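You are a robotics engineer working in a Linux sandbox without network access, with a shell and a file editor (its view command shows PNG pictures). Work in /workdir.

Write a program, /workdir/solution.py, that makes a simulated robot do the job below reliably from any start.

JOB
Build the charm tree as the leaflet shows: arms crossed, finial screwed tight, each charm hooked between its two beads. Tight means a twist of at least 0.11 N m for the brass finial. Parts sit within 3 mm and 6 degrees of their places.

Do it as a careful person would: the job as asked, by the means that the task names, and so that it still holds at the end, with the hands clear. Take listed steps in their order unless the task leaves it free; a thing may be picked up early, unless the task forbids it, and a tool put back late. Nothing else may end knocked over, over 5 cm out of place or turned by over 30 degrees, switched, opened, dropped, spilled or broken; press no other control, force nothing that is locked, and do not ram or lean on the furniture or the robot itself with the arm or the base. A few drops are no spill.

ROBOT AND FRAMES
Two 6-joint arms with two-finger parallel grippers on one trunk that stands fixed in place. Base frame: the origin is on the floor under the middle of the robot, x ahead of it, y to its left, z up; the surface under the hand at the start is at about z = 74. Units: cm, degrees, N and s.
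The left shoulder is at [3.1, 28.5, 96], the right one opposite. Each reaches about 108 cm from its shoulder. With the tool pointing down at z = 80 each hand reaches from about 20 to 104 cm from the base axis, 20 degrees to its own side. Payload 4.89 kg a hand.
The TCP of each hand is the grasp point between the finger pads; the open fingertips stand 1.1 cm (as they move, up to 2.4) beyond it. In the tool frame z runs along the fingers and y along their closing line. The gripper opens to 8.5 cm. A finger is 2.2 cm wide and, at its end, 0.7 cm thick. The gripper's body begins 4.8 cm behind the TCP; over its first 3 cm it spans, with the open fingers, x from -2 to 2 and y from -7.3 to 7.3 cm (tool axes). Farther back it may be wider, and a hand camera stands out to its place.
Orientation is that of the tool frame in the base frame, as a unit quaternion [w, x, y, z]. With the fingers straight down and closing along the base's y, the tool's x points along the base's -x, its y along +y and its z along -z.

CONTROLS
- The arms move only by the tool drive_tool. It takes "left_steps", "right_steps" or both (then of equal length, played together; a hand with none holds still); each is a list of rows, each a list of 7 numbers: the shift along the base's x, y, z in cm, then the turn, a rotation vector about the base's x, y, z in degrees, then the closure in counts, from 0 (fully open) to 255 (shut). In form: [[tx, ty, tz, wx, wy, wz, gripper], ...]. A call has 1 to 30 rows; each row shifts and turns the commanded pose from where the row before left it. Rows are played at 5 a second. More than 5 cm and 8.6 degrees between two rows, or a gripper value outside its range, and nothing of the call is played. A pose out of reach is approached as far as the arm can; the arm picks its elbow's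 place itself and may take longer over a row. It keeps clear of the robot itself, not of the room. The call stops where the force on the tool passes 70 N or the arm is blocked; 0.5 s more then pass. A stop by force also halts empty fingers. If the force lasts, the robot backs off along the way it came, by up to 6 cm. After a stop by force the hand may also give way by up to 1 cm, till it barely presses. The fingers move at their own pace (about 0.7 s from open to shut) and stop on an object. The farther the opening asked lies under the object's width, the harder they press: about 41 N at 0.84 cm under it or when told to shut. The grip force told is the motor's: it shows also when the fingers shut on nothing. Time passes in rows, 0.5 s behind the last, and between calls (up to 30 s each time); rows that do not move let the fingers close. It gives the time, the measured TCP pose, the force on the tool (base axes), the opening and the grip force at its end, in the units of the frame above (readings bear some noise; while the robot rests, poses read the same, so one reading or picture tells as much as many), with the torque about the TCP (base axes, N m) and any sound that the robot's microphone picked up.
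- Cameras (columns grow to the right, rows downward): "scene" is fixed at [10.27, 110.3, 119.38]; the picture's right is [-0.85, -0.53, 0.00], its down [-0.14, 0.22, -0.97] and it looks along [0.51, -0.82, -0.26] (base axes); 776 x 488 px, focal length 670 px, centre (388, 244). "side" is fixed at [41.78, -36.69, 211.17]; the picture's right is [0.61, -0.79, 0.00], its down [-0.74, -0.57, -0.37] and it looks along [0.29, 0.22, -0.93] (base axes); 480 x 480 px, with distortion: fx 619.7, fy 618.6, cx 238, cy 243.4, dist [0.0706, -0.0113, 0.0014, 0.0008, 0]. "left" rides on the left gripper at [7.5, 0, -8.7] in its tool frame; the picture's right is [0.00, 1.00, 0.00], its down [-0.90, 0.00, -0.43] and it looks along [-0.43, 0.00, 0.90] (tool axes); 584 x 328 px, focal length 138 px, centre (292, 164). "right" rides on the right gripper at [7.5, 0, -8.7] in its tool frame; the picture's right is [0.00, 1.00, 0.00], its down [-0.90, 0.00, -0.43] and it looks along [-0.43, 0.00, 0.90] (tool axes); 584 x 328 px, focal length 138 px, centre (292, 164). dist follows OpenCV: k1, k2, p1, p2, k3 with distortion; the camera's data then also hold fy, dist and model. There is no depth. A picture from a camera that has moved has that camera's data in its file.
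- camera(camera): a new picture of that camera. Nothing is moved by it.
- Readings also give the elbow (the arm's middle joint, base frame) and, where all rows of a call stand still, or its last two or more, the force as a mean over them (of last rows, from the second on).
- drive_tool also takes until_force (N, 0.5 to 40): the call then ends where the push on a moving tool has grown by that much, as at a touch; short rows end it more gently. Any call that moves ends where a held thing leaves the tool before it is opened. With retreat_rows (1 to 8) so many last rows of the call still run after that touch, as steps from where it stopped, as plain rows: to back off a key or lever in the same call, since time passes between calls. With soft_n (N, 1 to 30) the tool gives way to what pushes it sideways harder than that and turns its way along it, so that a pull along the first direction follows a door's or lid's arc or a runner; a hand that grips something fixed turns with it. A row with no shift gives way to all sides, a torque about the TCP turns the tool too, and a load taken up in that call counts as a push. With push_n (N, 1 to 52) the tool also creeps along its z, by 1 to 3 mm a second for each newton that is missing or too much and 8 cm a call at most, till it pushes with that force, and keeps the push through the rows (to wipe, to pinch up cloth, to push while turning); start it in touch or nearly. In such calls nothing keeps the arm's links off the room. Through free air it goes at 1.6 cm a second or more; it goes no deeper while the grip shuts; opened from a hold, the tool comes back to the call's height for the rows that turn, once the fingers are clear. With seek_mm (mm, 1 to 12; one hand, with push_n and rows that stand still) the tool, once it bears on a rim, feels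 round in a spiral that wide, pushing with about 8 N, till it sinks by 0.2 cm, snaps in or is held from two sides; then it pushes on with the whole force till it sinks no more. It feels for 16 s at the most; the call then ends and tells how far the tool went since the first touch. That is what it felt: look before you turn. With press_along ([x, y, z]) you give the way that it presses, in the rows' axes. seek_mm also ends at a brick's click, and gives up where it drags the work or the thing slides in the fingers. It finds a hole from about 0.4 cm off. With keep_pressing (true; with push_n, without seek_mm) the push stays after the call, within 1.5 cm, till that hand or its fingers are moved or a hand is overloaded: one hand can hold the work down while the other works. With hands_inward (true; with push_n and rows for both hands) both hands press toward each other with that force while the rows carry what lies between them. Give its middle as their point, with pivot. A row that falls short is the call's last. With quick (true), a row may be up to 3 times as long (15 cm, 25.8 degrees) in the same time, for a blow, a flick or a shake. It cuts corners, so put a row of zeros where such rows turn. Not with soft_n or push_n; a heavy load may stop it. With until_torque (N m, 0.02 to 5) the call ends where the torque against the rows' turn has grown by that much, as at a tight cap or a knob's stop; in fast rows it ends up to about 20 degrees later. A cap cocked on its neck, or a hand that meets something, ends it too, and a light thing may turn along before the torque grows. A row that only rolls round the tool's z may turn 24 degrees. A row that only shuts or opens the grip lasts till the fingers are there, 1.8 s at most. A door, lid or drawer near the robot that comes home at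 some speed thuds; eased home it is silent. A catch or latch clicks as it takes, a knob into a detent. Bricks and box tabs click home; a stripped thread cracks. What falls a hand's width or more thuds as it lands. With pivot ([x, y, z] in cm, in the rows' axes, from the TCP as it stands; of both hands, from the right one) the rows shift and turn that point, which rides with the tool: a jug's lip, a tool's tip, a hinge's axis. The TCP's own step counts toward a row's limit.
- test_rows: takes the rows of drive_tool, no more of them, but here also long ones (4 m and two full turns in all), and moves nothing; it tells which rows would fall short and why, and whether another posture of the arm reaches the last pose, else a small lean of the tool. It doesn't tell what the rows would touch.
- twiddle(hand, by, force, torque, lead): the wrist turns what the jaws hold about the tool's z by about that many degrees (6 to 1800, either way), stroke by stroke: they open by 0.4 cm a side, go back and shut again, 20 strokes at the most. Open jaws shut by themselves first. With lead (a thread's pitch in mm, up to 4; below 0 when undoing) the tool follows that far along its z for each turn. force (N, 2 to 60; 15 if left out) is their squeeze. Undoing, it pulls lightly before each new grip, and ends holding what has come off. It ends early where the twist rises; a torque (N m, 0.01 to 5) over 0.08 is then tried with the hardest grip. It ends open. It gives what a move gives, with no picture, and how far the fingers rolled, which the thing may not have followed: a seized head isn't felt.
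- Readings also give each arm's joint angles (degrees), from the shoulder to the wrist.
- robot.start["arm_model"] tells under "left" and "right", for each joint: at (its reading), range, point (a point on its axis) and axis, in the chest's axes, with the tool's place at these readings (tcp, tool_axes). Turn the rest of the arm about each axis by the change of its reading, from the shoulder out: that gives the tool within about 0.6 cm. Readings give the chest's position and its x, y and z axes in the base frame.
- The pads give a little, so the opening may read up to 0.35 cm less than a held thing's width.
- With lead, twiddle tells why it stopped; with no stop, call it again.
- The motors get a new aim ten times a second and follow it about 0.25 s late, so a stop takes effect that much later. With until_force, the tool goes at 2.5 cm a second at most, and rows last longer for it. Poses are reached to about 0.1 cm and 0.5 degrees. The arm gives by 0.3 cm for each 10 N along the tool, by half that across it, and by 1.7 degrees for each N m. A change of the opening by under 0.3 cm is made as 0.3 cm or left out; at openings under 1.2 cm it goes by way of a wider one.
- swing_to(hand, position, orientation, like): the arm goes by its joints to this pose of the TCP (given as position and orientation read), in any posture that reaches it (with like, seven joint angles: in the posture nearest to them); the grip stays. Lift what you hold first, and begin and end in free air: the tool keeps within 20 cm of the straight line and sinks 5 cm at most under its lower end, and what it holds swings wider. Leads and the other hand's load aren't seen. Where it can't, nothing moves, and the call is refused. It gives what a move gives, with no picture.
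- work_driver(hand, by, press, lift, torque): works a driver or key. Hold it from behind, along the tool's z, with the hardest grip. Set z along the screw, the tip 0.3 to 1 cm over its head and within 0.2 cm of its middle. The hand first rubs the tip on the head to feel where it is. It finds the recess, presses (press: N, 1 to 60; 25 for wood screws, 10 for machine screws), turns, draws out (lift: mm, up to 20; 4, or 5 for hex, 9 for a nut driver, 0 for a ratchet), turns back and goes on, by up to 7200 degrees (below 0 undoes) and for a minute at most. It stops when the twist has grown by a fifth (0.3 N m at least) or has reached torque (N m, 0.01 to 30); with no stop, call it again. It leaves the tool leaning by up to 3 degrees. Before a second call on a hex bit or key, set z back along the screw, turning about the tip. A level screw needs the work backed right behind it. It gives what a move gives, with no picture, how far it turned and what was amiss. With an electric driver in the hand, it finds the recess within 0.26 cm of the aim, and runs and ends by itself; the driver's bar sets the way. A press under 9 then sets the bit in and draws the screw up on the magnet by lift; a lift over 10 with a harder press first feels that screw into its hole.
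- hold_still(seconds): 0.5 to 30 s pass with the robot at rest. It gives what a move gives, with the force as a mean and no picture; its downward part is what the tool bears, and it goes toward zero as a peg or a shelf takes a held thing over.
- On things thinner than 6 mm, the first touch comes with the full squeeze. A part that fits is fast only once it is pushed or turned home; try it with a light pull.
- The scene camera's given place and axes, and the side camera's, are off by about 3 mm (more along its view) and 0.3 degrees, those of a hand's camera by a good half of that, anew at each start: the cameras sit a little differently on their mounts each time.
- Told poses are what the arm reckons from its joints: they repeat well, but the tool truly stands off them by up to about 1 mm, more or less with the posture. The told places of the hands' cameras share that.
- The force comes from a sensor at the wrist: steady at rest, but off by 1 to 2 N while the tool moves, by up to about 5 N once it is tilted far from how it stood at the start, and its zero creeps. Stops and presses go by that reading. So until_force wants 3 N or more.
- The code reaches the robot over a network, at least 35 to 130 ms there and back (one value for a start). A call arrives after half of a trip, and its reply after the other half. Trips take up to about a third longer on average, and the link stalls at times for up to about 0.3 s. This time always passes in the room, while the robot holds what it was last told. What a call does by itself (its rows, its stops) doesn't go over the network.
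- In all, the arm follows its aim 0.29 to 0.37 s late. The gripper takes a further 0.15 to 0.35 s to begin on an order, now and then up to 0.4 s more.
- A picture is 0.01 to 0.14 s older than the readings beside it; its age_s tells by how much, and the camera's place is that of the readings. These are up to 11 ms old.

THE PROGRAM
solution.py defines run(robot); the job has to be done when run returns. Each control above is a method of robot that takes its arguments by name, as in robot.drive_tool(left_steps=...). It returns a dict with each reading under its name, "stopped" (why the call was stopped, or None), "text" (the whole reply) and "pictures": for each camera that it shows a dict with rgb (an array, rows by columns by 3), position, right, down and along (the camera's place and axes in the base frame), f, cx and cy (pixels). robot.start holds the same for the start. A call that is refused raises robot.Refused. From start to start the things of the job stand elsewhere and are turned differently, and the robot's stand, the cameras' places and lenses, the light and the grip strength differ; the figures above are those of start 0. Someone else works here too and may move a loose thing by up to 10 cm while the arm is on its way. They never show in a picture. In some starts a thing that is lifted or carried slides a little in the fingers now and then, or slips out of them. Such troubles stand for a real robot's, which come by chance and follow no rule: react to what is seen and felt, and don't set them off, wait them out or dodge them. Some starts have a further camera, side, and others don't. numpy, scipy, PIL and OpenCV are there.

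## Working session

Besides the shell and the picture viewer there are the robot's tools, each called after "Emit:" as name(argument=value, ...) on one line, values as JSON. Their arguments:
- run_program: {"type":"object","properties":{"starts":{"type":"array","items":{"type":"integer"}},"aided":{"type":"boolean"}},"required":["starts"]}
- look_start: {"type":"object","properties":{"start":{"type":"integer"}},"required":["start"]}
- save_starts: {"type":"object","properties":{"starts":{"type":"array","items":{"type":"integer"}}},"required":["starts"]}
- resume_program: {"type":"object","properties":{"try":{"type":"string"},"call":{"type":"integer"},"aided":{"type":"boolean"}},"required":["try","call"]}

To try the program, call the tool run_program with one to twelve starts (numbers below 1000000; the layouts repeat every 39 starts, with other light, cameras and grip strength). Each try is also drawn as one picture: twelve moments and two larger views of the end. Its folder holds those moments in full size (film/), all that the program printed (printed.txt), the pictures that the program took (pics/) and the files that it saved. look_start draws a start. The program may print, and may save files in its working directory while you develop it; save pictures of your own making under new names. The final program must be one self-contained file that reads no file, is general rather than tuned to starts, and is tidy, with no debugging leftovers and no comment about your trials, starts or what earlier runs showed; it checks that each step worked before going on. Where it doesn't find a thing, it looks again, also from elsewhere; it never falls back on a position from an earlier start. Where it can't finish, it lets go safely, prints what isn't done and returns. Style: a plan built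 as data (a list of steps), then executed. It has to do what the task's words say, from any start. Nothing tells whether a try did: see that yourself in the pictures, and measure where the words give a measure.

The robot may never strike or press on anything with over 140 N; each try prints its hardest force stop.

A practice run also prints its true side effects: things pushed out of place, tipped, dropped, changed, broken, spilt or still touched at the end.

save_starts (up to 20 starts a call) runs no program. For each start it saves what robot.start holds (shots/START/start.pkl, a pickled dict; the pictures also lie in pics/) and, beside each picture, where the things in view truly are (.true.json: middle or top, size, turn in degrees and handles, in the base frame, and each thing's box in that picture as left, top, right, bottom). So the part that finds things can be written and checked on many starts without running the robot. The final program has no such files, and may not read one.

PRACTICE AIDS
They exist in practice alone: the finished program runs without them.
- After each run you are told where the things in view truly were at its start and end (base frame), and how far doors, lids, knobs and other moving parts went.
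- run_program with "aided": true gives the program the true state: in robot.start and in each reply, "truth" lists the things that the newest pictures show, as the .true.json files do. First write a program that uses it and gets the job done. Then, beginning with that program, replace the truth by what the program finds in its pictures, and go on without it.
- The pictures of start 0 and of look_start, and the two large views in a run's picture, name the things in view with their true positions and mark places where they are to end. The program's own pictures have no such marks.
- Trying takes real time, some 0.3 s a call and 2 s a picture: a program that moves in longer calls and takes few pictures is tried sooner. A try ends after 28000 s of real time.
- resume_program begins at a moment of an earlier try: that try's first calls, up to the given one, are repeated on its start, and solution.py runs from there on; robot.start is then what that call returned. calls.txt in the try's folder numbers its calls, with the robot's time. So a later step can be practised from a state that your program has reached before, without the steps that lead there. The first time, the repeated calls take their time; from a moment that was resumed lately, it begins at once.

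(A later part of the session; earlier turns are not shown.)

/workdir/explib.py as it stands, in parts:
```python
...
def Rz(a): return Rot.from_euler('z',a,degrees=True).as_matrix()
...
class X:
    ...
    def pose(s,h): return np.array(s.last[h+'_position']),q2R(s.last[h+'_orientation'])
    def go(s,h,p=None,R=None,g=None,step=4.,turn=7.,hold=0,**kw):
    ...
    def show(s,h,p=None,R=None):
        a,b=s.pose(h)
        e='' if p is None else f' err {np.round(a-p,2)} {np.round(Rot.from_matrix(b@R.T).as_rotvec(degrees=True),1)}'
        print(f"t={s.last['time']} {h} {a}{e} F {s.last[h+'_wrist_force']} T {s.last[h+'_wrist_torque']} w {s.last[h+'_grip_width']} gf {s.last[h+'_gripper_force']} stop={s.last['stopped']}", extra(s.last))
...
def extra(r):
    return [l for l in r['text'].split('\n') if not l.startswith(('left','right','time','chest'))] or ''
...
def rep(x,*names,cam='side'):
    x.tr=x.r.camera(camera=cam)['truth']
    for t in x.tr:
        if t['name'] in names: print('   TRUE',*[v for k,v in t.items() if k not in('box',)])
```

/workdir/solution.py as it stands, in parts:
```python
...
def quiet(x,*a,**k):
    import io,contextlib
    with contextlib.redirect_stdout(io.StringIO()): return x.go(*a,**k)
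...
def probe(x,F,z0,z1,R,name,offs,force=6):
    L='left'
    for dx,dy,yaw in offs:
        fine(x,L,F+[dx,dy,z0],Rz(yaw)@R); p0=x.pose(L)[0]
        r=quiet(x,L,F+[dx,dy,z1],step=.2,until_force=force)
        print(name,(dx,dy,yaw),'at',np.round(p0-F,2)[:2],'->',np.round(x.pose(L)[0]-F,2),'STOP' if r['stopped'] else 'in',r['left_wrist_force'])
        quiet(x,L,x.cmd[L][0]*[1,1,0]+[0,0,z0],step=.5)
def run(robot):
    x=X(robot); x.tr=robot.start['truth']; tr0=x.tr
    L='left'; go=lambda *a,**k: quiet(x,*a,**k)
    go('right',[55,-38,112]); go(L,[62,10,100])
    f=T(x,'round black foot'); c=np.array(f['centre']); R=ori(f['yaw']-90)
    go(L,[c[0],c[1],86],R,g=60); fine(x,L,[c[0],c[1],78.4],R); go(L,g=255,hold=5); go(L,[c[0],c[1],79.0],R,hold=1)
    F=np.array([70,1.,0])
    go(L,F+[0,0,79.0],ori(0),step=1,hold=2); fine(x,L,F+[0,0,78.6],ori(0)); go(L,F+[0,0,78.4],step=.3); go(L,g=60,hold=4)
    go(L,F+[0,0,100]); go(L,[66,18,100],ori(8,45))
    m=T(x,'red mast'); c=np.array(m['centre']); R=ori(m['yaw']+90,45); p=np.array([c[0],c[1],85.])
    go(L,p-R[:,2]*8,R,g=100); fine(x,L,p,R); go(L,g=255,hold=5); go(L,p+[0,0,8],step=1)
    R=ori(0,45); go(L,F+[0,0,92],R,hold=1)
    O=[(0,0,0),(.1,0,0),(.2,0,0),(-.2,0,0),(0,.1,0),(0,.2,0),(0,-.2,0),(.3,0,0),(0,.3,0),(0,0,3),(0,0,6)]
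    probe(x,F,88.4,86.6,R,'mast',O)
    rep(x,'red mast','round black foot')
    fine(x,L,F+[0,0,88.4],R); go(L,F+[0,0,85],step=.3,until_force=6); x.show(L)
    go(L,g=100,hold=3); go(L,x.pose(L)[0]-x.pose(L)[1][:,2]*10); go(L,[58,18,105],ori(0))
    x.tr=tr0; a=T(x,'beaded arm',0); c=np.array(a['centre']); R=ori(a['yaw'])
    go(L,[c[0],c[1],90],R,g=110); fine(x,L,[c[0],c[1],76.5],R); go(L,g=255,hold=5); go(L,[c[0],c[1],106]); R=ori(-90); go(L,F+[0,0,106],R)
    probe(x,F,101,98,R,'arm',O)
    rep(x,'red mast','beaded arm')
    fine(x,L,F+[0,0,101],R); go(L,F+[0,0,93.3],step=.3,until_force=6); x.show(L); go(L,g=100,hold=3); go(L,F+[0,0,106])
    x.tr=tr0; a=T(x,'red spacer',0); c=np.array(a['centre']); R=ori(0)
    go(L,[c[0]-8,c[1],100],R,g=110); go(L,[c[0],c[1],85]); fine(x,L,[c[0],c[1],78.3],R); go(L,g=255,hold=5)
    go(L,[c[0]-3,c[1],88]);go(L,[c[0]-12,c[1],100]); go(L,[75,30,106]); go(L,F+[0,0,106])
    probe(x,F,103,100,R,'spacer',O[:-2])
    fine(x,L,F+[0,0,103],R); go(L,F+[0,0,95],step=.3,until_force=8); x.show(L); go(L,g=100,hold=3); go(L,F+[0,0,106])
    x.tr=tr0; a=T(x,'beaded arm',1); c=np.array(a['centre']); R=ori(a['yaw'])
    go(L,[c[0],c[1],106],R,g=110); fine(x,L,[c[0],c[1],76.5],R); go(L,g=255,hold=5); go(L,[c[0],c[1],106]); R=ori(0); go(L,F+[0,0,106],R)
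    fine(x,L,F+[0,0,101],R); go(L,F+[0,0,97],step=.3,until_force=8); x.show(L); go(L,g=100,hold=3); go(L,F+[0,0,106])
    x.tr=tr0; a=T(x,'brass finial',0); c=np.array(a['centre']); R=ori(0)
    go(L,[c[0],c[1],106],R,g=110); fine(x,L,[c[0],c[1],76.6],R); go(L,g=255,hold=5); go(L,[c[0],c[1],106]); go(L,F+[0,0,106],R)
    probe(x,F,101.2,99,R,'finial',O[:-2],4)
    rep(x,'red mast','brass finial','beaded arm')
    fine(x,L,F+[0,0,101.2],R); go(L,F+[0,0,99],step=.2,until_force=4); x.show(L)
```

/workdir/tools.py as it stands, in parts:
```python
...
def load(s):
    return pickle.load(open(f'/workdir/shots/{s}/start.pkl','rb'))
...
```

View /workdir/v/a.png

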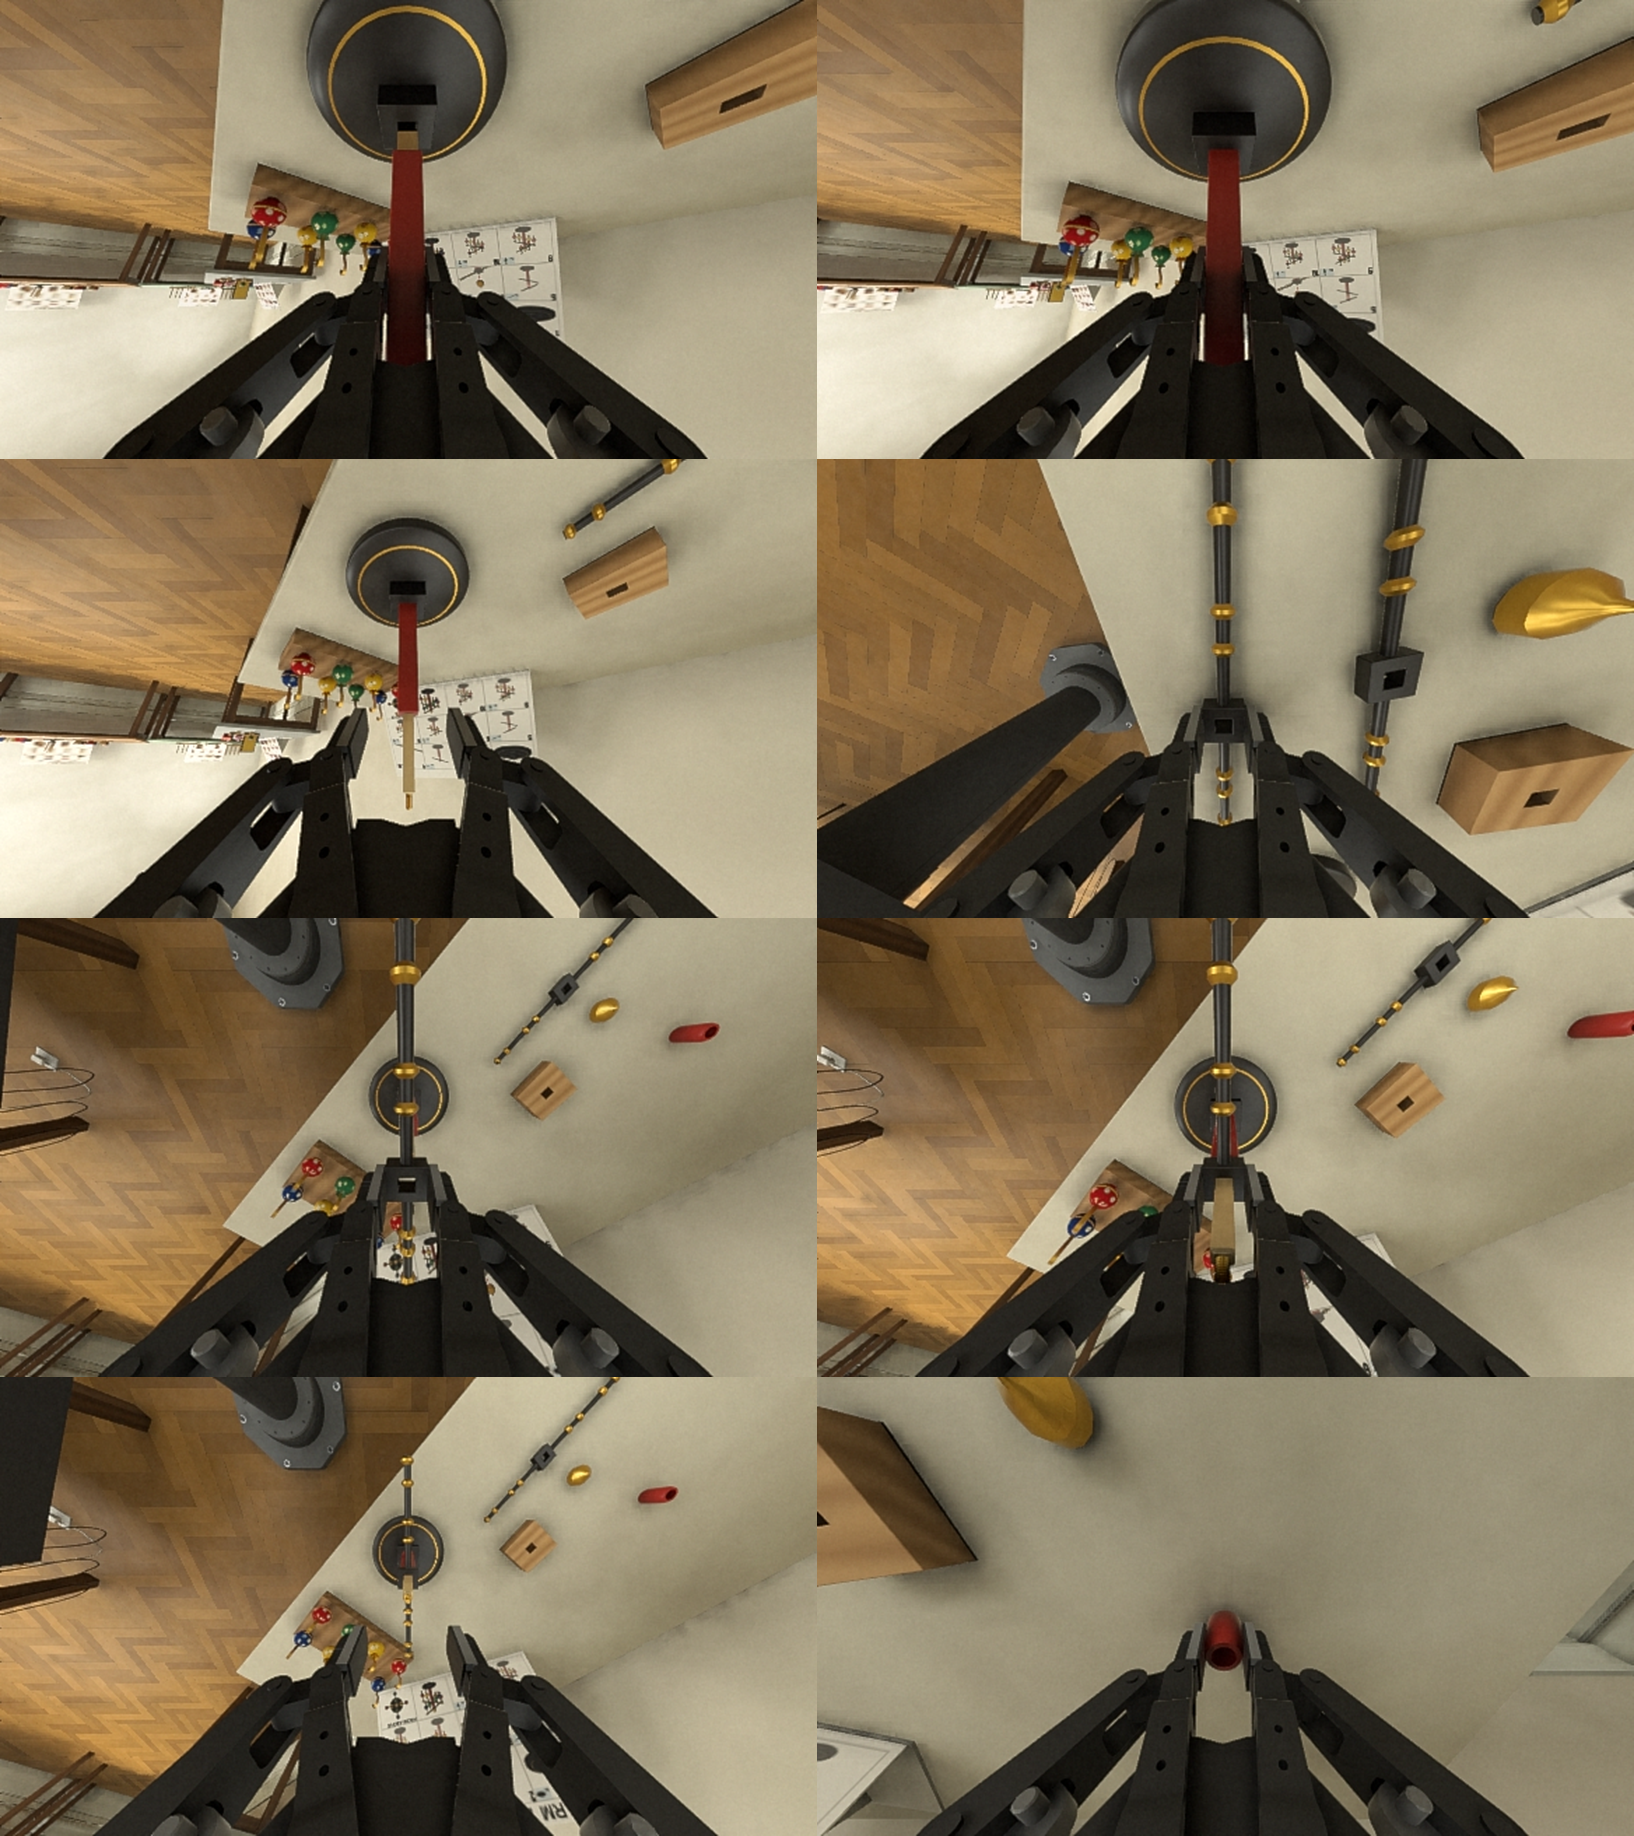

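View /workdir/v/b.png

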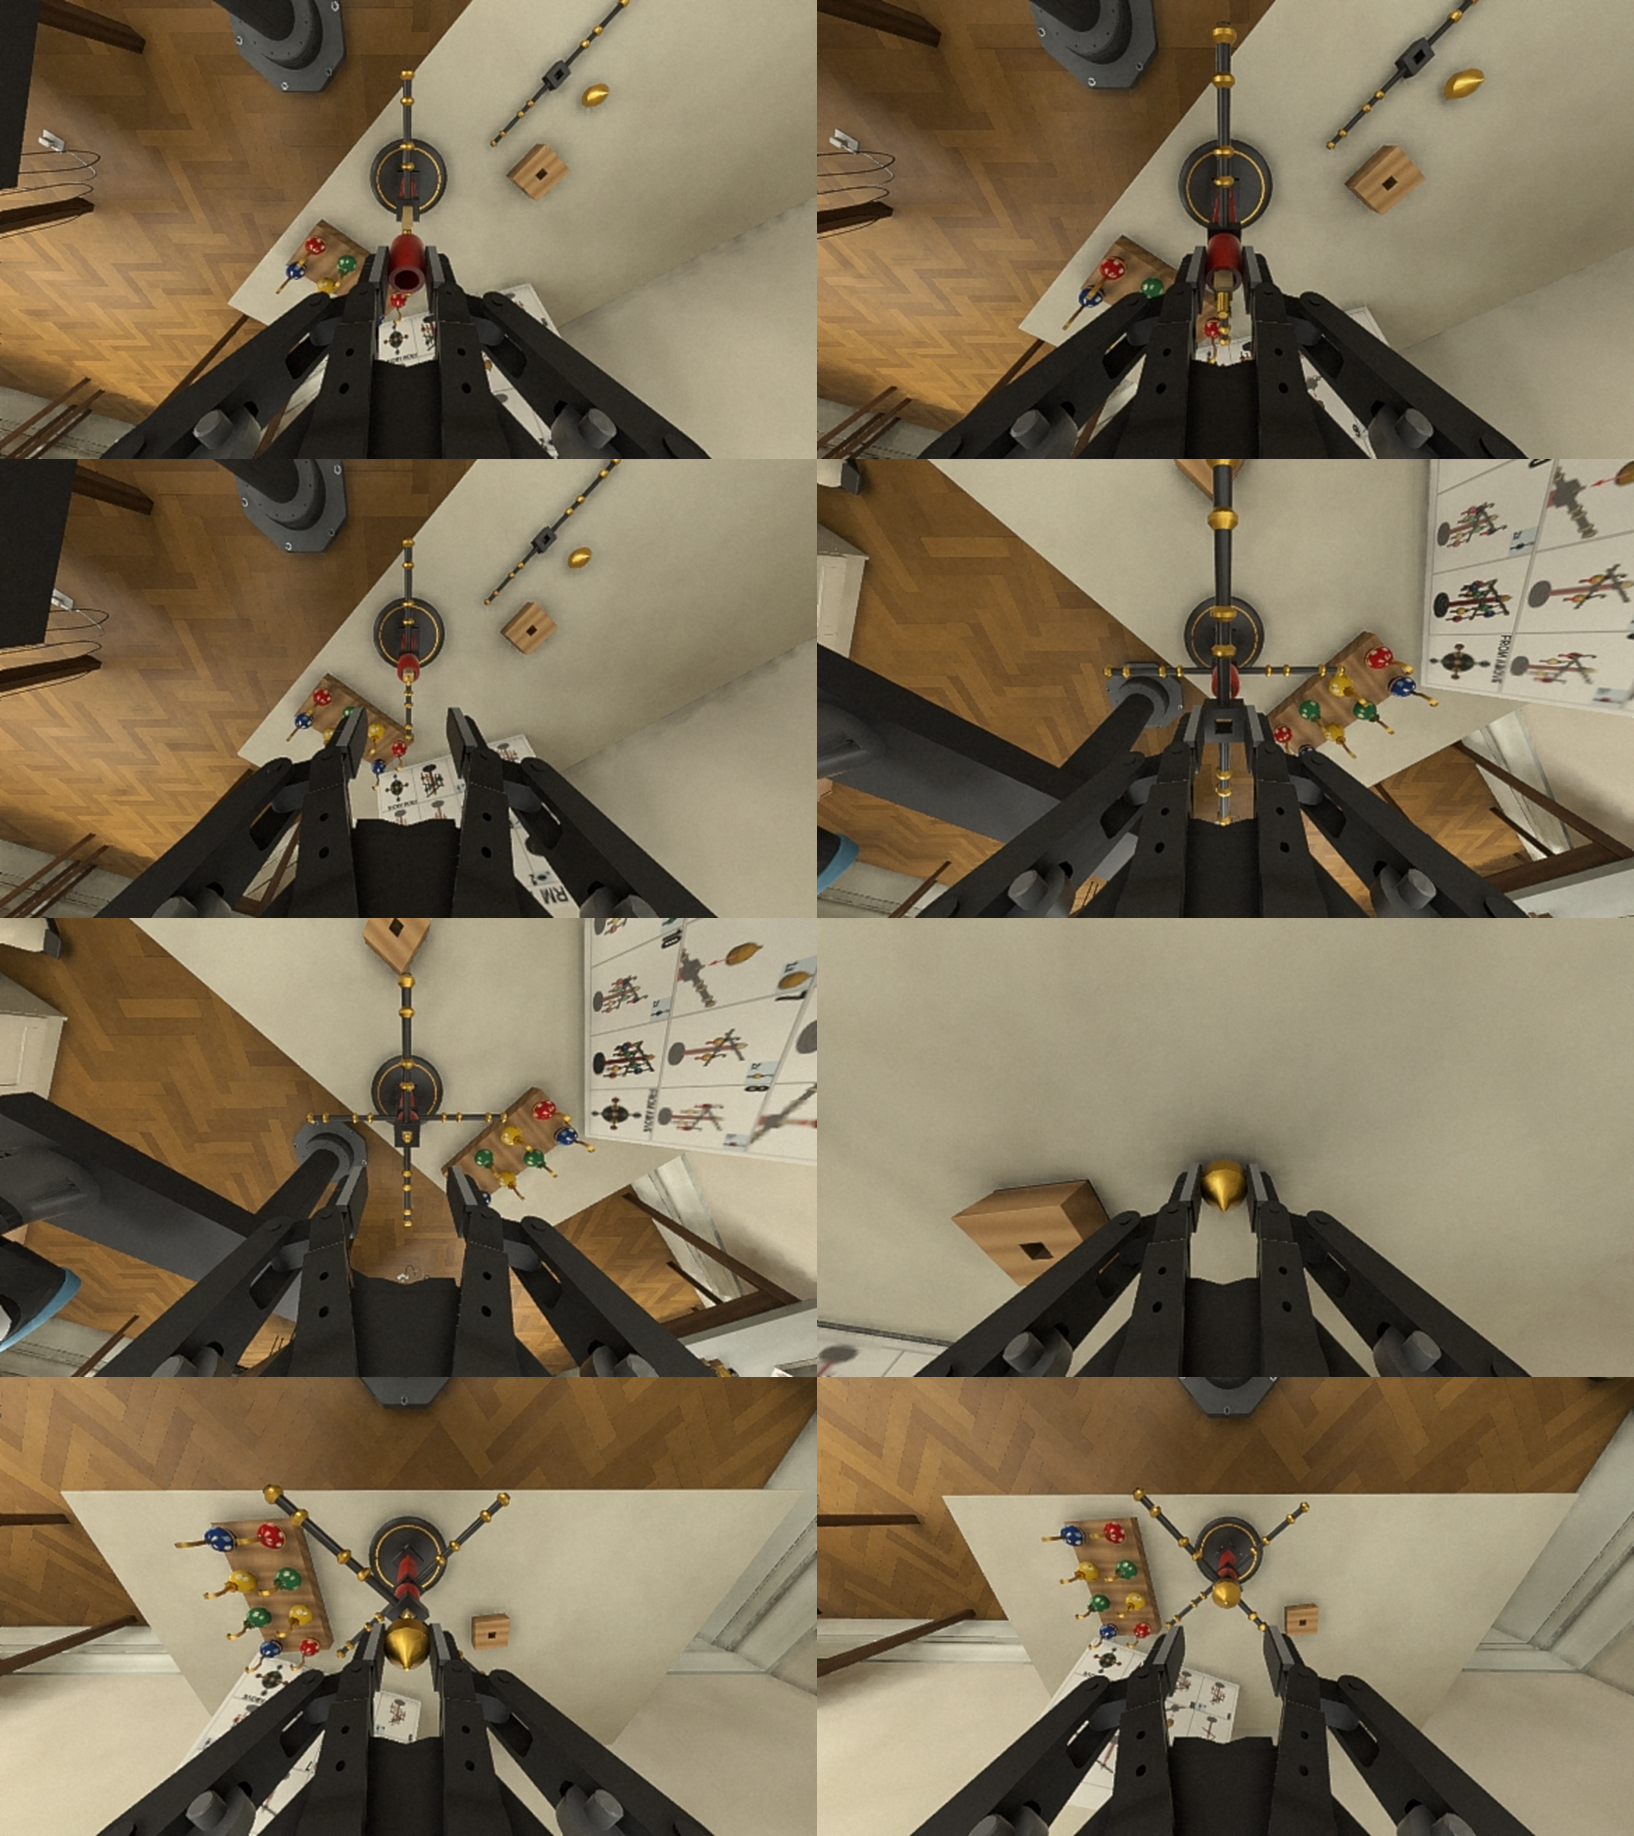

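View /workdir/v/c.png

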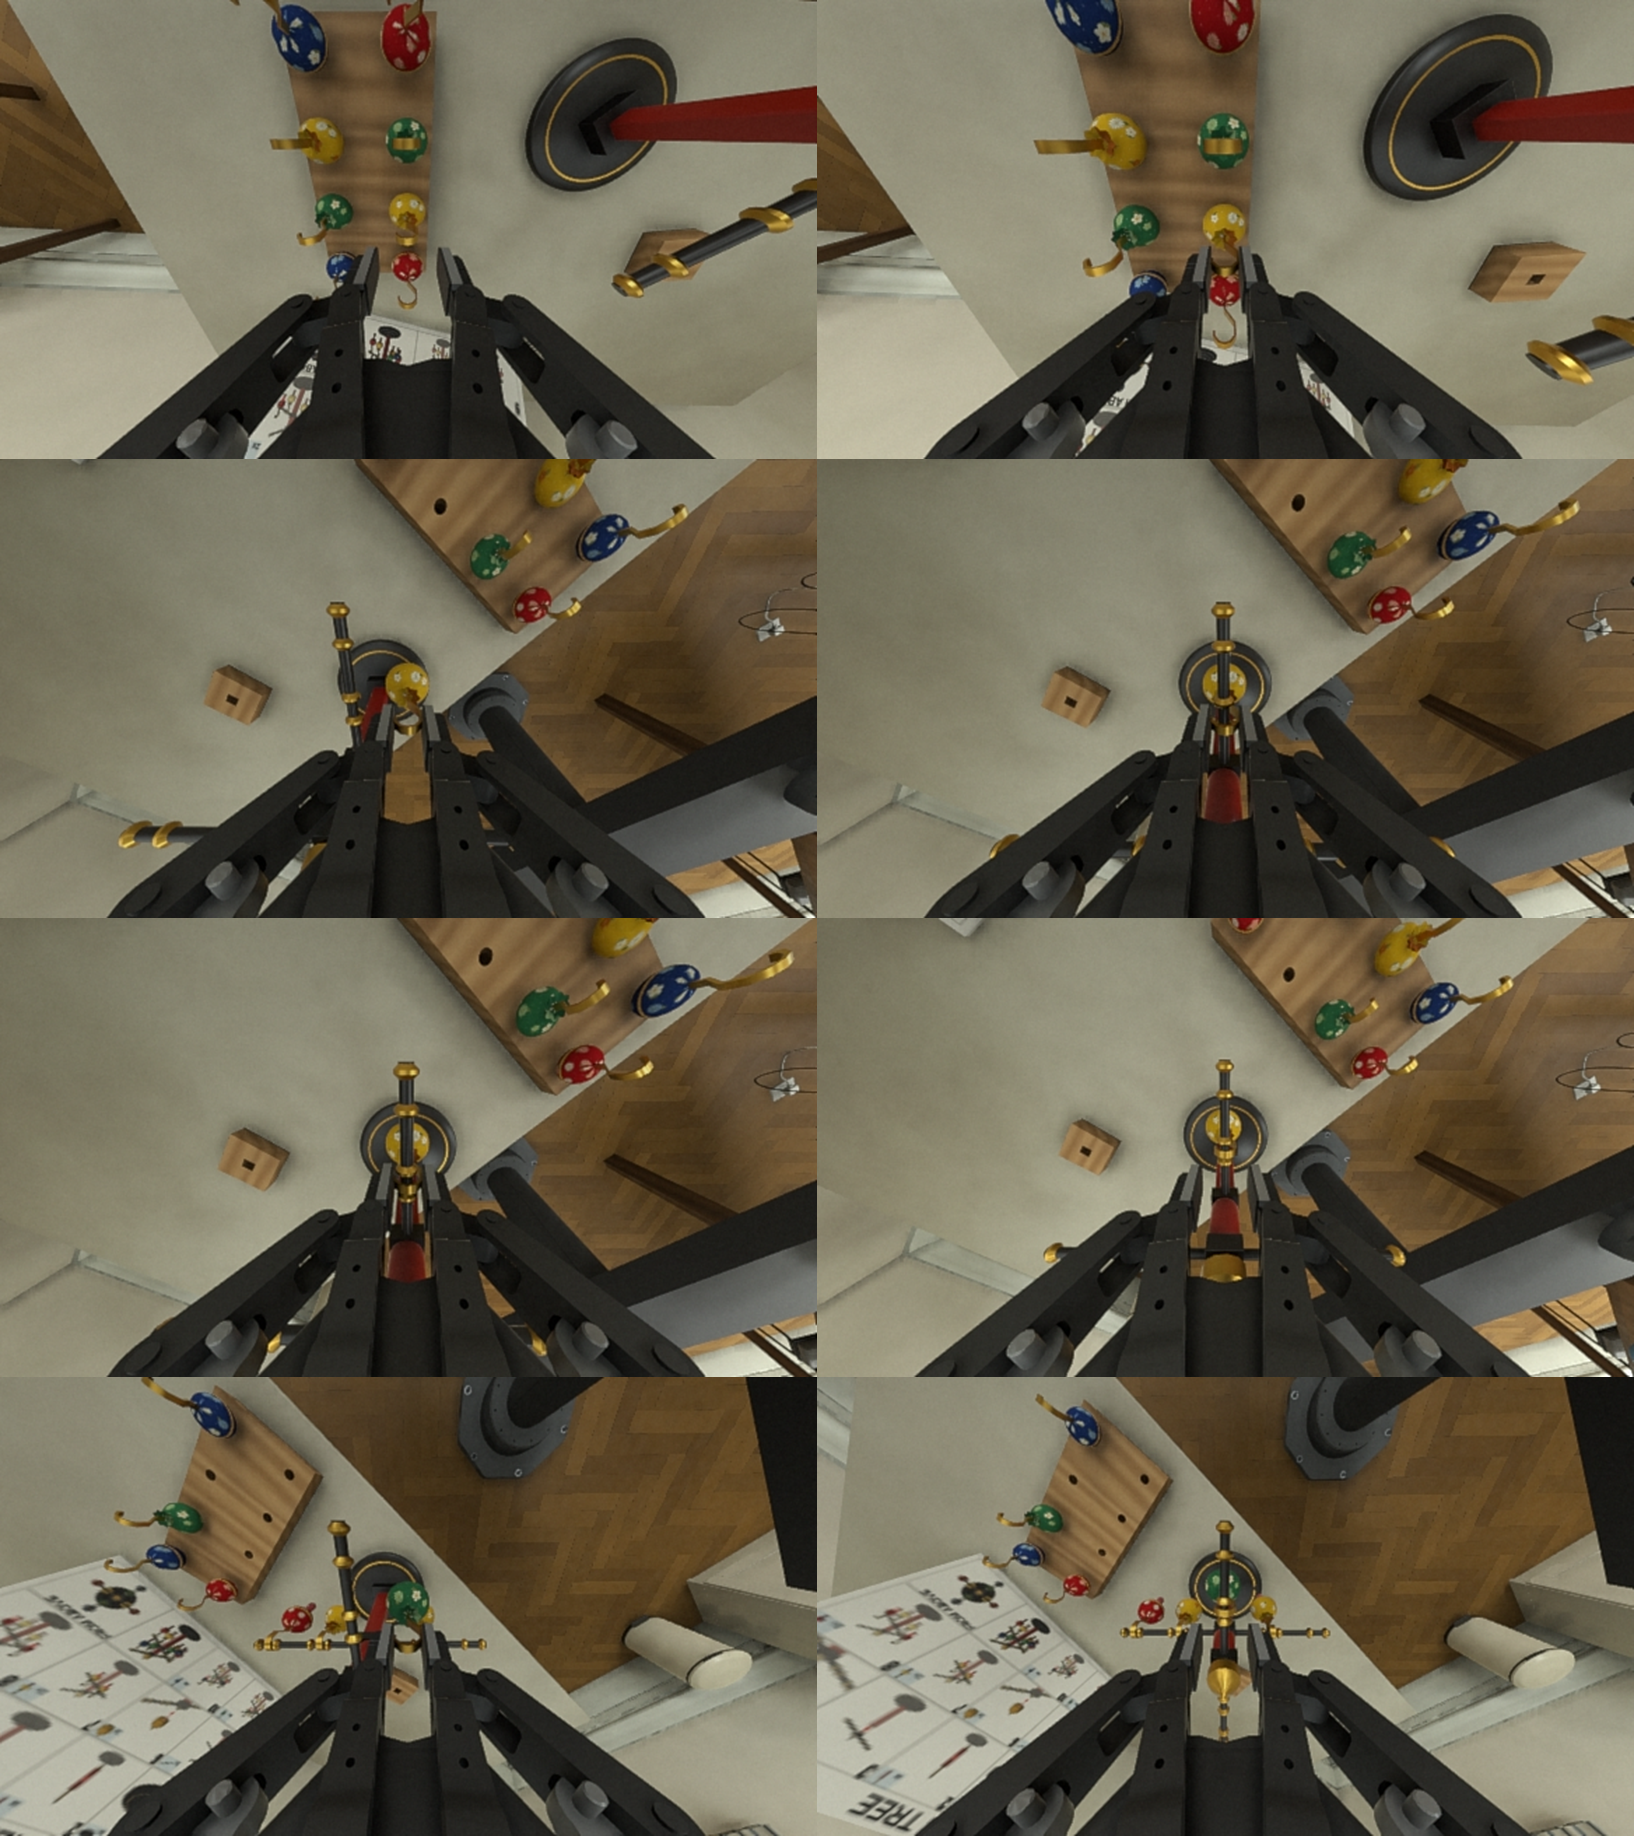

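```bash
cd /workdir && sed -n 88,100p runs/005_start16/calls.txt | cut -c1-220; cat > body.py <<'EOF'
def run(robot):
    x=X(robot); L='left'
    r=robot.twiddle(hand=L,by=720,force=15,torque=0.15,lead=1.0); x.last=r; x.cmd[L]=x.pose(L); x.show(L)
    rep(x,'brass finial','red mast','beaded arm','round black foot')
    x.go(L,g=255,hold=6)
    p,R=x.cmd[L]
    a=0
    for i in range(60):
        a+=2 if i<20 else 4
        r=quiet(x,L,p,Rz(-a)@R,hold=2)
        x.tr=robot.camera(camera='left')['truth'] if i%3==0 else x.tr
        print(a,r['left_wrist_torque'],r['left_wrist_force'],[(t['name'][:5],t['yaw']) for t in x.tr if t['name'] in('brass finial','red mast','round black foot')] if i%3==0 else '',extra(r))
    x.go(L,g=100,hold=4)
EOF
cat explib.py body.py > solution.py; python3 - <<'EOF'
import sys; sys.path.insert(0,'/workdir')
from tools import *
import numpy as np
for s in range(0,39,3):
    d=load(s); print(s,d['chest position'],d['chest axes'][0],d['left_position'],d['right_position'])
EOF
```

```text
88 143.1 s drive_tool
89 143.2 s camera
90 143.3 s camera
91 195.0 s twiddle
92 195.1 s camera
93 248.0 s twiddle
94 248.1 s camera
95 301.6 s twiddle
96 301.7 s camera
97 303.6 s drive_tool
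98 304.9 s drive_tool
99 305.0 s camera
100 307.7 s drive_tool
0 [-0.01, 0.01, 96.0] [1.0, 0.0004, 0.0] [64.5, 15.76, 105.02] [60.65, -38.77, 109.05]
3 [0.01, 0.0, 96.01] [1.0, 0.0, 0.0] [52.84, 18.72, 101.84] [54.52, -36.1, 102.82]
6 [-0.0, -0.0, 96.0] [1.0, 0.0004, 0.0] [69.51, 26.97, 104.01] [66.07, -30.14, 103.37]
9 [-0.0, -0.02, 96.0] [1.0, 0.0, 0.0] [66.38, 24.32, 104.43] [53.95, -15.22, 108.09]
12 [-0.01, -0.02, 96.02] [1.0, 0.0, 0.0] [53.96, 15.12, 106.71] [52.45, -19.65, 106.65]
15 [-0.0, -0.02, 95.99] [1.0, 0.0, 0.0] [66.68, 21.16, 103.0] [50.99, -23.17, 104.42]
18 [-0.02, -0.01, 95.99] [1.0, 0.0, 0.0] [51.64, 21.8, 100.79] [61.52, -23.72, 105.0]
21 [0.01, 0.0, 96.0] [1.0, 0.0, 0.0] [67.02, 23.63, 102.13] [60.72, -22.26, 105.27]
24 [0.01, -0.01, 96.0] [1.0, 0.0004, 0.0] [54.07, 14.77, 100.33] [54.14, -30.97, 108.83]
27 [-0.0, 0.01, 96.0] [1.0, 0.0, 0.0] [68.36, 31.7, 106.48] [54.09, -30.79, 102.44]
30 [0.01, 0.01, 96.0] [1.0, 0.0004, 0.0] [69.15, 26.5, 104.39] [56.85, -36.54, 104.88]
33 [-0.0, 0.0, 95.99] [1.0, 0.0, 0.0] [60.22, 22.72, 101.99] [64.65, -27.96, 101.63]
36 [-0.01, 0.01, 96.0] [1.0, 0.0004, 0.0] [65.48, 13.88, 99.46] [61.51, -32.21, 100.28]
```

Emit:
resume_program(try="005_start16", call=95, aided=true)

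```text
start 16: the program crashed; ended at 318 s after 3 calls; force stops 0; side effects: tree finial is still touched; picture: runs/008_start16/film.png
truly, at the start (base frame, cm): round black foot middle [69.8, -1.1, 75.8], turned 99.0 degrees; red mast middle [85.5, 18.6, 85.8], turned -82.0 degrees; beaded arm middle [65.2, 26.1, 74.7], turned -97.0 degrees; beaded arm middle [74.7, 28.1, 74.7], turned -84.0 degrees; red spacer middle [93.2, 38.7, 76.0], turned -175.0 degrees; yellow pouch charm middle [79.6, -19.0, 79.9], turned -87.0 degrees; yellow pouch charm middle [73.1, -27.4, 79.9], turned -87.0 degrees; red ball charm middle [65.6, -19.9, 79.9], turned -87.0 degrees; red ball charm middle [86.6, -18.6, 79.9], turned -87.0 degrees; green pouch charm middle [80.0, -27.0, 79.9], turned -87.0 degrees; green pouch charm middle [72.6, -19.5, 79.9], turned -87.0 degrees; blue ball charm middle [66.1, -27.9, 79.9], turned -87.0 degrees; blue ball charm middle [87.0, -26.6, 79.9], turned -87.0 degrees; brass finial middle [81.3, 31.0, 75.7], turned -35.0 degrees; charm block middle [76.3, -23.2, 75.5], turned -87.0 degrees; mast block middle [85.5, 18.6, 75.3], turned -82.0 degrees
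truly, at the end (base frame, cm): round black foot middle [70.0, 1.1, 75.8], turned 135.0 degrees; red mast middle [70.0, 1.1, 86.8], turned -136.0 degrees; beaded arm middle [70.0, 1.1, 90.8], turned -46.0 degrees; beaded arm middle [70.0, 1.0, 96.2], turned -136.0 degrees; red spacer middle [70.1, 1.0, 93.5], turned 137.0 degrees; yellow pouch charm middle [79.6, -19.0, 79.9], turned -87.0 degrees; yellow pouch charm middle [73.1, -27.4, 79.9], turned -87.0 degrees; red ball charm middle [65.6, -19.9, 79.9], turned -87.0 degrees; red ball charm middle [86.6, -18.6, 79.9], turned -87.0 degrees; green pouch charm middle [80.0, -27.0, 79.9], turned -87.0 degrees; green pouch charm middle [72.6, -19.5, 79.9], turned -87.0 degrees; blue ball charm middle [66.1, -27.9, 79.9], turned -87.0 degrees; blue ball charm middle [87.0, -26.6, 79.9], turned -87.0 degrees; brass finial middle [70.0, 1.1, 98.6], turned -53.0 degrees; mast block middle [85.5, 18.6, 75.3], turned -82.0 degrees; charm block middle [76.3, -23.2, 75.5], turned -87.0 degrees
t=315.2 left [70.04  1.07 99.57] F [-0.2, -0.2, -0.6] T [0.02, -0.02, 0.0] w 4.44 gf 0.0 stop=the twist at the wrist rose to the torque asked for ['fingers rolled: 10.0', 'strokes: 2', 'stopped: the twist at the wrist rose to the torque asked for']
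   TRUE round black foot [70.0, 1.1, 75.8] [14.4, 14.4, 3.6] 135.0 0 [74.0, 77.6]
   TRUE red mast [70.0, 1.1, 86.8] [2.0, 2.0, 22.3] -136.0 0 [75.7, 98.0]
   TRUE beaded arm [70.0, 1.1, 90.8] [25.2, 2.6, 1.4] -46.0 0 [90.1, 91.5]
   TRUE beaded arm [70.0, 1.0, 96.2] [25.2, 2.6, 1.4] -136.0 0 [95.5, 96.9]
   TRUE brass finial [70.0, 1.1, 98.6] [3.0, 3.0, 3.4] -53.0 0 [96.9, 100.3]
t=317.8 left [70.04  1.07 99.58] err [0.   0.   0.01] [0. 0. 0.] F [0.2, -0.4, -0.3] T [0.05, -0.04, -0.01] w 2.92 gf 24.3 stop=None 
Traceback (most recent call last):
  File "solution.py", line 57, in run
    r=quiet(x,L,p,Rz(-a)@R,hold=2)
      ^^^^^
NameError: name 'quiet' is not defined. Did you mean: 'quit'?
```

```bash
cd /workdir && cat >> explib.py <<'EOF'
def quiet(x,*a,**k):
    import io,contextlib
    with contextlib.redirect_stdout(io.StringIO()): return x.go(*a,**k)
EOF
cat explib.py body.py > solution.py
```

```text
(no output)
```

Emit:
resume_program(try="005_start16", call=95, aided=true)

```text
start 16: the program ran to its end; ended at 398 s after 84 calls; force stops 0; side effects: none; picture: runs/009_start16/film.png
truly, at the start (base frame, cm): round black foot middle [69.8, -1.1, 75.8], turned 99.0 degrees; red mast middle [85.5, 18.6, 85.8], turned -82.0 degrees; beaded arm middle [65.2, 26.1, 74.7], turned -97.0 degrees; beaded arm middle [74.7, 28.1, 74.7], turned -84.0 degrees; red spacer middle [93.2, 38.7, 76.0], turned -175.0 degrees; yellow pouch charm middle [79.6, -19.0, 79.9], turned -87.0 degrees; yellow pouch charm middle [73.1, -27.4, 79.9], turned -87.0 degrees; red ball charm middle [65.6, -19.9, 79.9], turned -87.0 degrees; red ball charm middle [86.6, -18.6, 79.9], turned -87.0 degrees; green pouch charm middle [80.0, -27.0, 79.9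], turned -87.0 degrees; green pouch charm middle [72.6, -19.5, 79.9], turned -87.0 degrees; blue ball charm middle [66.1, -27.9, 79.9], turned -87.0 degrees; blue ball charm middle [87.0, -26.6, 79.9], turned -87.0 degrees; brass finial middle [81.3, 31.0, 75.7], turned -35.0 degrees; charm block middle [76.3, -23.2, 75.5], turned -87.0 degrees; mast block middle [85.5, 18.6, 75.3], turned -82.0 degrees
truly, at the end (base frame, cm): round black foot middle [70.0, 1.1, 75.8], turned 135.0 degrees; red mast middle [70.0, 1.1, 86.8], turned -135.0 degrees; beaded arm middle [70.0, 1.1, 90.8], turned -45.0 degrees; beaded arm middle [70.0, 1.0, 96.2], turned -137.0 degrees; red spacer middle [70.0, 1.0, 93.5], turned 137.0 degrees; yellow pouch charm middle [79.6, -19.0, 79.9], turned -87.0 degrees; yellow pouch charm middle [73.1, -27.4, 79.9], turned -87.0 degrees; red ball charm middle [65.6, -19.9, 79.9], turned -87.0 degrees; red ball charm middle [86.6, -18.6, 79.9], turned -87.0 degrees; green pouch charm middle [80.0, -27.0, 79.9], turned -87.0 degrees; green pouch charm middle [72.6, -19.5, 79.9], turned -87.0 degrees; blue ball charm middle [66.1, -27.9, 79.9], turned -87.0 degrees; blue ball charm middle [87.0, -26.6, 79.9], turned -87.0 degrees; brass finial middle [70.0, 1.1, 98.6], turned -77.0 degrees; mast block middle [85.5, 18.6, 75.3], turned -82.0 degrees; charm block middle [76.3, -23.2, 75.5], turned -87.0 degrees
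-0.7] [('round', 135.0), ('red m', -139.0), ('brass', -74.0)] 
52 [0.15, -0.08, 0.15] [1.0, -0.6, -0.6]  
56 [0.04, -0.01, 0.12] [0.1, 0.3, -0.3]  
60 [0.05, 0.06, 0.13] [0.8, 0.3, -0.4] [('round', 135.0), ('red m', -138.0), ('brass', -73.0)] 
64 [0.08, 0.08, 0.15] [0.9, 0.0, -0.1]  
68 [0.03, 0.0, 0.15] [0.7, -0.6, -0.1]  
72 [0.05, 0.02, 0.28] [0.2, -0.6, -0.3] [('round', 135.0), ('red m', -139.0), ('brass', -75.0)] 
76 [-0.03, -0.17, 0.34] [1.5, -0.2, -0.1]  
80 [-0.03, -0.17, 0.34] [1.2, -0.4, -0.4]  
84 [0.05, -0.13, 0.31] [1.0, -0.8, -0.6] [('round', 135.0), ('red m', -139.0), ('brass', -76.0)] 
88 [0.06, -0.02, 0.28] [1.1, -0.3, -0.1]  
92 [0.0, -0.14, 0.25] [1.1, -0.4, -0.5]  
96 [-0.01, -0.01, 0.21] [0.7, 0.4, 0.0] [('round', 135.0), ('red m', -139.0), ('brass', -76.0)] 
100 [-0.01, -0.04, 0.11] [0.9, 0.3, -0.6]  
104 [0.03, -0.03, 0.11] [0.9, -0.5, -0.4]  
108 [-0.11, -0.11, 0.1] [1.1, -0.3, -0.3] [('round', 135.0), ('red m', -138.0), ('brass', -76.0)] 
112 [0.01, -0.07, 0.16] [0.9, 0.0, -0.5]  
116 [0.05, 0.04, 0.24] [0.3, -0.5, -0.2]  
120 [0.01, -0.02, 0.26] [0.6, -0.5, -0.6] [('round', 135.0), ('red m', -139.0), ('brass', -77.0)] 
124 [-0.01, -0.12, 0.28] [0.7, -0.7, -0.1]  
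128 [0.06, -0.15, 0.3] [0.9, -1.4, 0.0]  
132 [-0.04, -0.03, 0.31] [1.2, -0.8, -0.8] [('round', 135.0), ('red m', -139.0), ('brass', -78.0)] 
136 [-0.07, -0.07, 0.29] [0.8, -0.8, -0.2]  
140 [-0.11, -0.05, 0.25] [1.3, -1.3, -0.1]  
144 [-0.03, 0.01, 0.2] [1.1, -0.8, -0.3] [('round', 135.0), ('red m', -139.0), ('brass', -79.0)] 
148 [-0.03, -0.07, 0.16] [0.9, -1.5, 0.1]  
152 [-0.05, -0.06, 0.13] [0.9, -1.8, -0.4]  
156 [-0.15, -0.01, 0.1] [0.9, -2.0, -0.1] [('round', 135.0), ('red m', -138.0), ('brass', -78.0)] 
160 [-0.06, -0.01, 0.12] [0.3, -0.5, 0.0]  
164 [0.01, -0.04, 0.18] [0.2, -1.1, -0.2]  
168 [0.0, 0.02, 0.28] [0.0, -0.9, 0.0] [('round', 135.0), ('red m', -139.0), ('brass', -80.0)] 
172 [-0.12, -0.06, 0.28] [0.4, -1.3, 0.0]  
176 [0.07, 0.03, 0.25] [0.9, -0.6, 0.3]  
180 [-0.2, 0.02, 0.26] [0.5, -0.9, -0.1] [('round', 135.0), ('red m', -139.0), ('brass', -80.0)] 
184 [-0.22, 0.12, 0.22] [0.4, -0.6, 0.2]  
188 [-0.07, 0.11, 0.2] [1.1, 0.4, 0.0]  
192 [-0.01, -0.05, 0.21] [1.3, 0.1, 0.0] [('round', 135.0), ('red m', -139.0), ('brass', -80.0)] 
196 [0.07, -0.05, 0.25] [1.3, 0.7, -0.3]  
200 [0.13, 0.05, 0.24] [1.4, 1.1, 0.5]  
t=398.3 left [69.8   0.55 99.59] err [-0.24 -0.52  0.02] [ 0.7 -0.8 28. ] F [0.4, -0.2, 0.0] T [0.03, 0.07, -0.02] w 5.24 gf 0.1 stop=None
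```

```bash
cd /workdir && head -34 runs/009_start16/printed.txt; grep -n "twiddle\|rolled" runs/005_start16/printed.txt | cut -c1-250
```

```text
t=315.2 left [70.04  1.07 99.57] F [-0.2, -0.2, -0.6] T [0.02, -0.02, 0.0] w 4.44 gf 0.0 stop=the twist at the wrist rose to the torque asked for ['fingers rolled: 10.0', 'strokes: 2', 'stopped: the twist at the wrist rose to the torque asked for']
   TRUE round black foot [70.0, 1.1, 75.8] [14.4, 14.4, 3.6] 135.0 0 [74.0, 77.6]
   TRUE red mast [70.0, 1.1, 86.8] [2.0, 2.0, 22.3] -136.0 0 [75.7, 98.0]
   TRUE beaded arm [70.0, 1.1, 90.8] [25.2, 2.6, 1.4] -46.0 0 [90.1, 91.5]
   TRUE beaded arm [70.0, 1.0, 96.2] [25.2, 2.6, 1.4] -136.0 0 [95.5, 96.9]
   TRUE brass finial [70.0, 1.1, 98.6] [3.0, 3.0, 3.4] -53.0 0 [96.9, 100.3]
t=318.0 left [70.04  1.07 99.58] err [0.   0.   0.01] [0. 0. 0.] F [0.6, -0.4, 0.3] T [0.07, 0.13, 0.0] w 2.92 gf 24.3 stop=None 
2 [0.02, 0.05, -0.01] [0.1, -0.3, 0.0] [('round', 135.0), ('red m', -138.0), ('brass', -55.0)] 
4 [0.05, 0.05, 0.17] [0.4, -0.3, -0.6]  
6 [0.05, 0.02, 0.2] [0.2, -0.2, -0.8]  
8 [0.07, 0.03, 0.21] [0.4, -0.4, -0.3] [('round', 135.0), ('red m', -139.0), ('brass', -59.0)] 
10 [0.01, 0.02, 0.22] [0.3, -0.2, -0.2]  
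12 [0.02, 0.07, 0.24] [0.5, -0.3, -0.4]  
14 [0.0, 0.03, 0.25] [0.3, -0.5, -0.5] [('round', 135.0), ('red m', -139.0), ('brass', -64.0)] 
16 [-0.04, 0.0, 0.28] [-0.1, 0.0, 0.0]  
18 [0.04, 0.05, 0.3] [0.2, -0.6, -0.2]  
20 [0.01, 0.08, 0.36] [0.3, -0.4, -0.4] [('round', 135.0), ('red m', -139.0), ('brass', -69.0)] 
22 [0.05, 0.12, 0.35] [0.7, -0.6, -0.2]  
24 [0.1, -0.05, 0.25] [0.1, -0.2, -0.1]  
26 [0.04, -0.01, 0.27] [0.1, -0.3, -0.6] [('round', 135.0), ('red m', -139.0), ('brass', -71.0)] 
28 [0.07, -0.06, 0.29] [0.3, -0.4, 0.0]  
30 [0.15, 0.08, 0.26] [1.0, -0.2, 0.3]  
32 [0.16, -0.03, 0.29] [1.0, -0.8, -0.1] [('round', 135.0), ('red m', -139.0), ('brass', -72.0)] 
34 [0.12, 0.04, 0.29] [0.4, -0.8, 0.0]  
36 [0.08, 0.01, 0.29] [0.4, 0.1, -0.5]  
38 [0.14, -0.11, 0.27] [0.9, -0.2, -0.5] [('round', 135.0), ('red m', -139.0), ('brass', -73.0)] 
40 [0.18, 0.05, 0.27] [0.7, -0.7, -0.2]  
44 [0.1, 0.0, 0.25] [0.8, -0.1, -0.8]  
48 [0.1, -0.07, 0.21] [0.5, -0.3, -0.7] [('round', 135.0), ('red m', -139.0), ('brass', -74.0)] 
52 [0.15, -0.08, 0.15] [1.0, -0.6, -0.6]  
56 [0.04, -0.01, 0.12] [0.1, 0.3, -0.3]  
60 [0.05, 0.06, 0.13] [0.8, 0.3, -0.4] [('round', 135.0), ('red m', -138.0), ('brass', -73.0)] 
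64 [0.08, 0.08, 0.15] [0.9, 0.0, -0.1]  
68 [0.03, 0.0, 0.15] [0.7, -0.6, -0.1]  
84:t=195.0 left [69.94  0.89 99.95] F [0.2, -0.5, -0.3] T [0.06, 0.04, -0.01] w 4.44 gf 0.1 stop=None ['fingers rolled: 720.0', 'strokes: 6']
87:t=248.0 left [70.11  0.99 99.68] F [0.5, -0.9, 0.0] T [0.12, 0.07, 0.0] w 4.39 gf 0.0 stop=None ['fingers rolled: 720.0', 'strokes: 6']
90:t=301.6 left [70.03  1.04 99.56] F [0.1, -0.6, 0.1] T [0.09, 0.02, -0.01] w 4.44 gf 0.1 stop=None ['fingers rolled: 720.0', 'strokes: 6']
```

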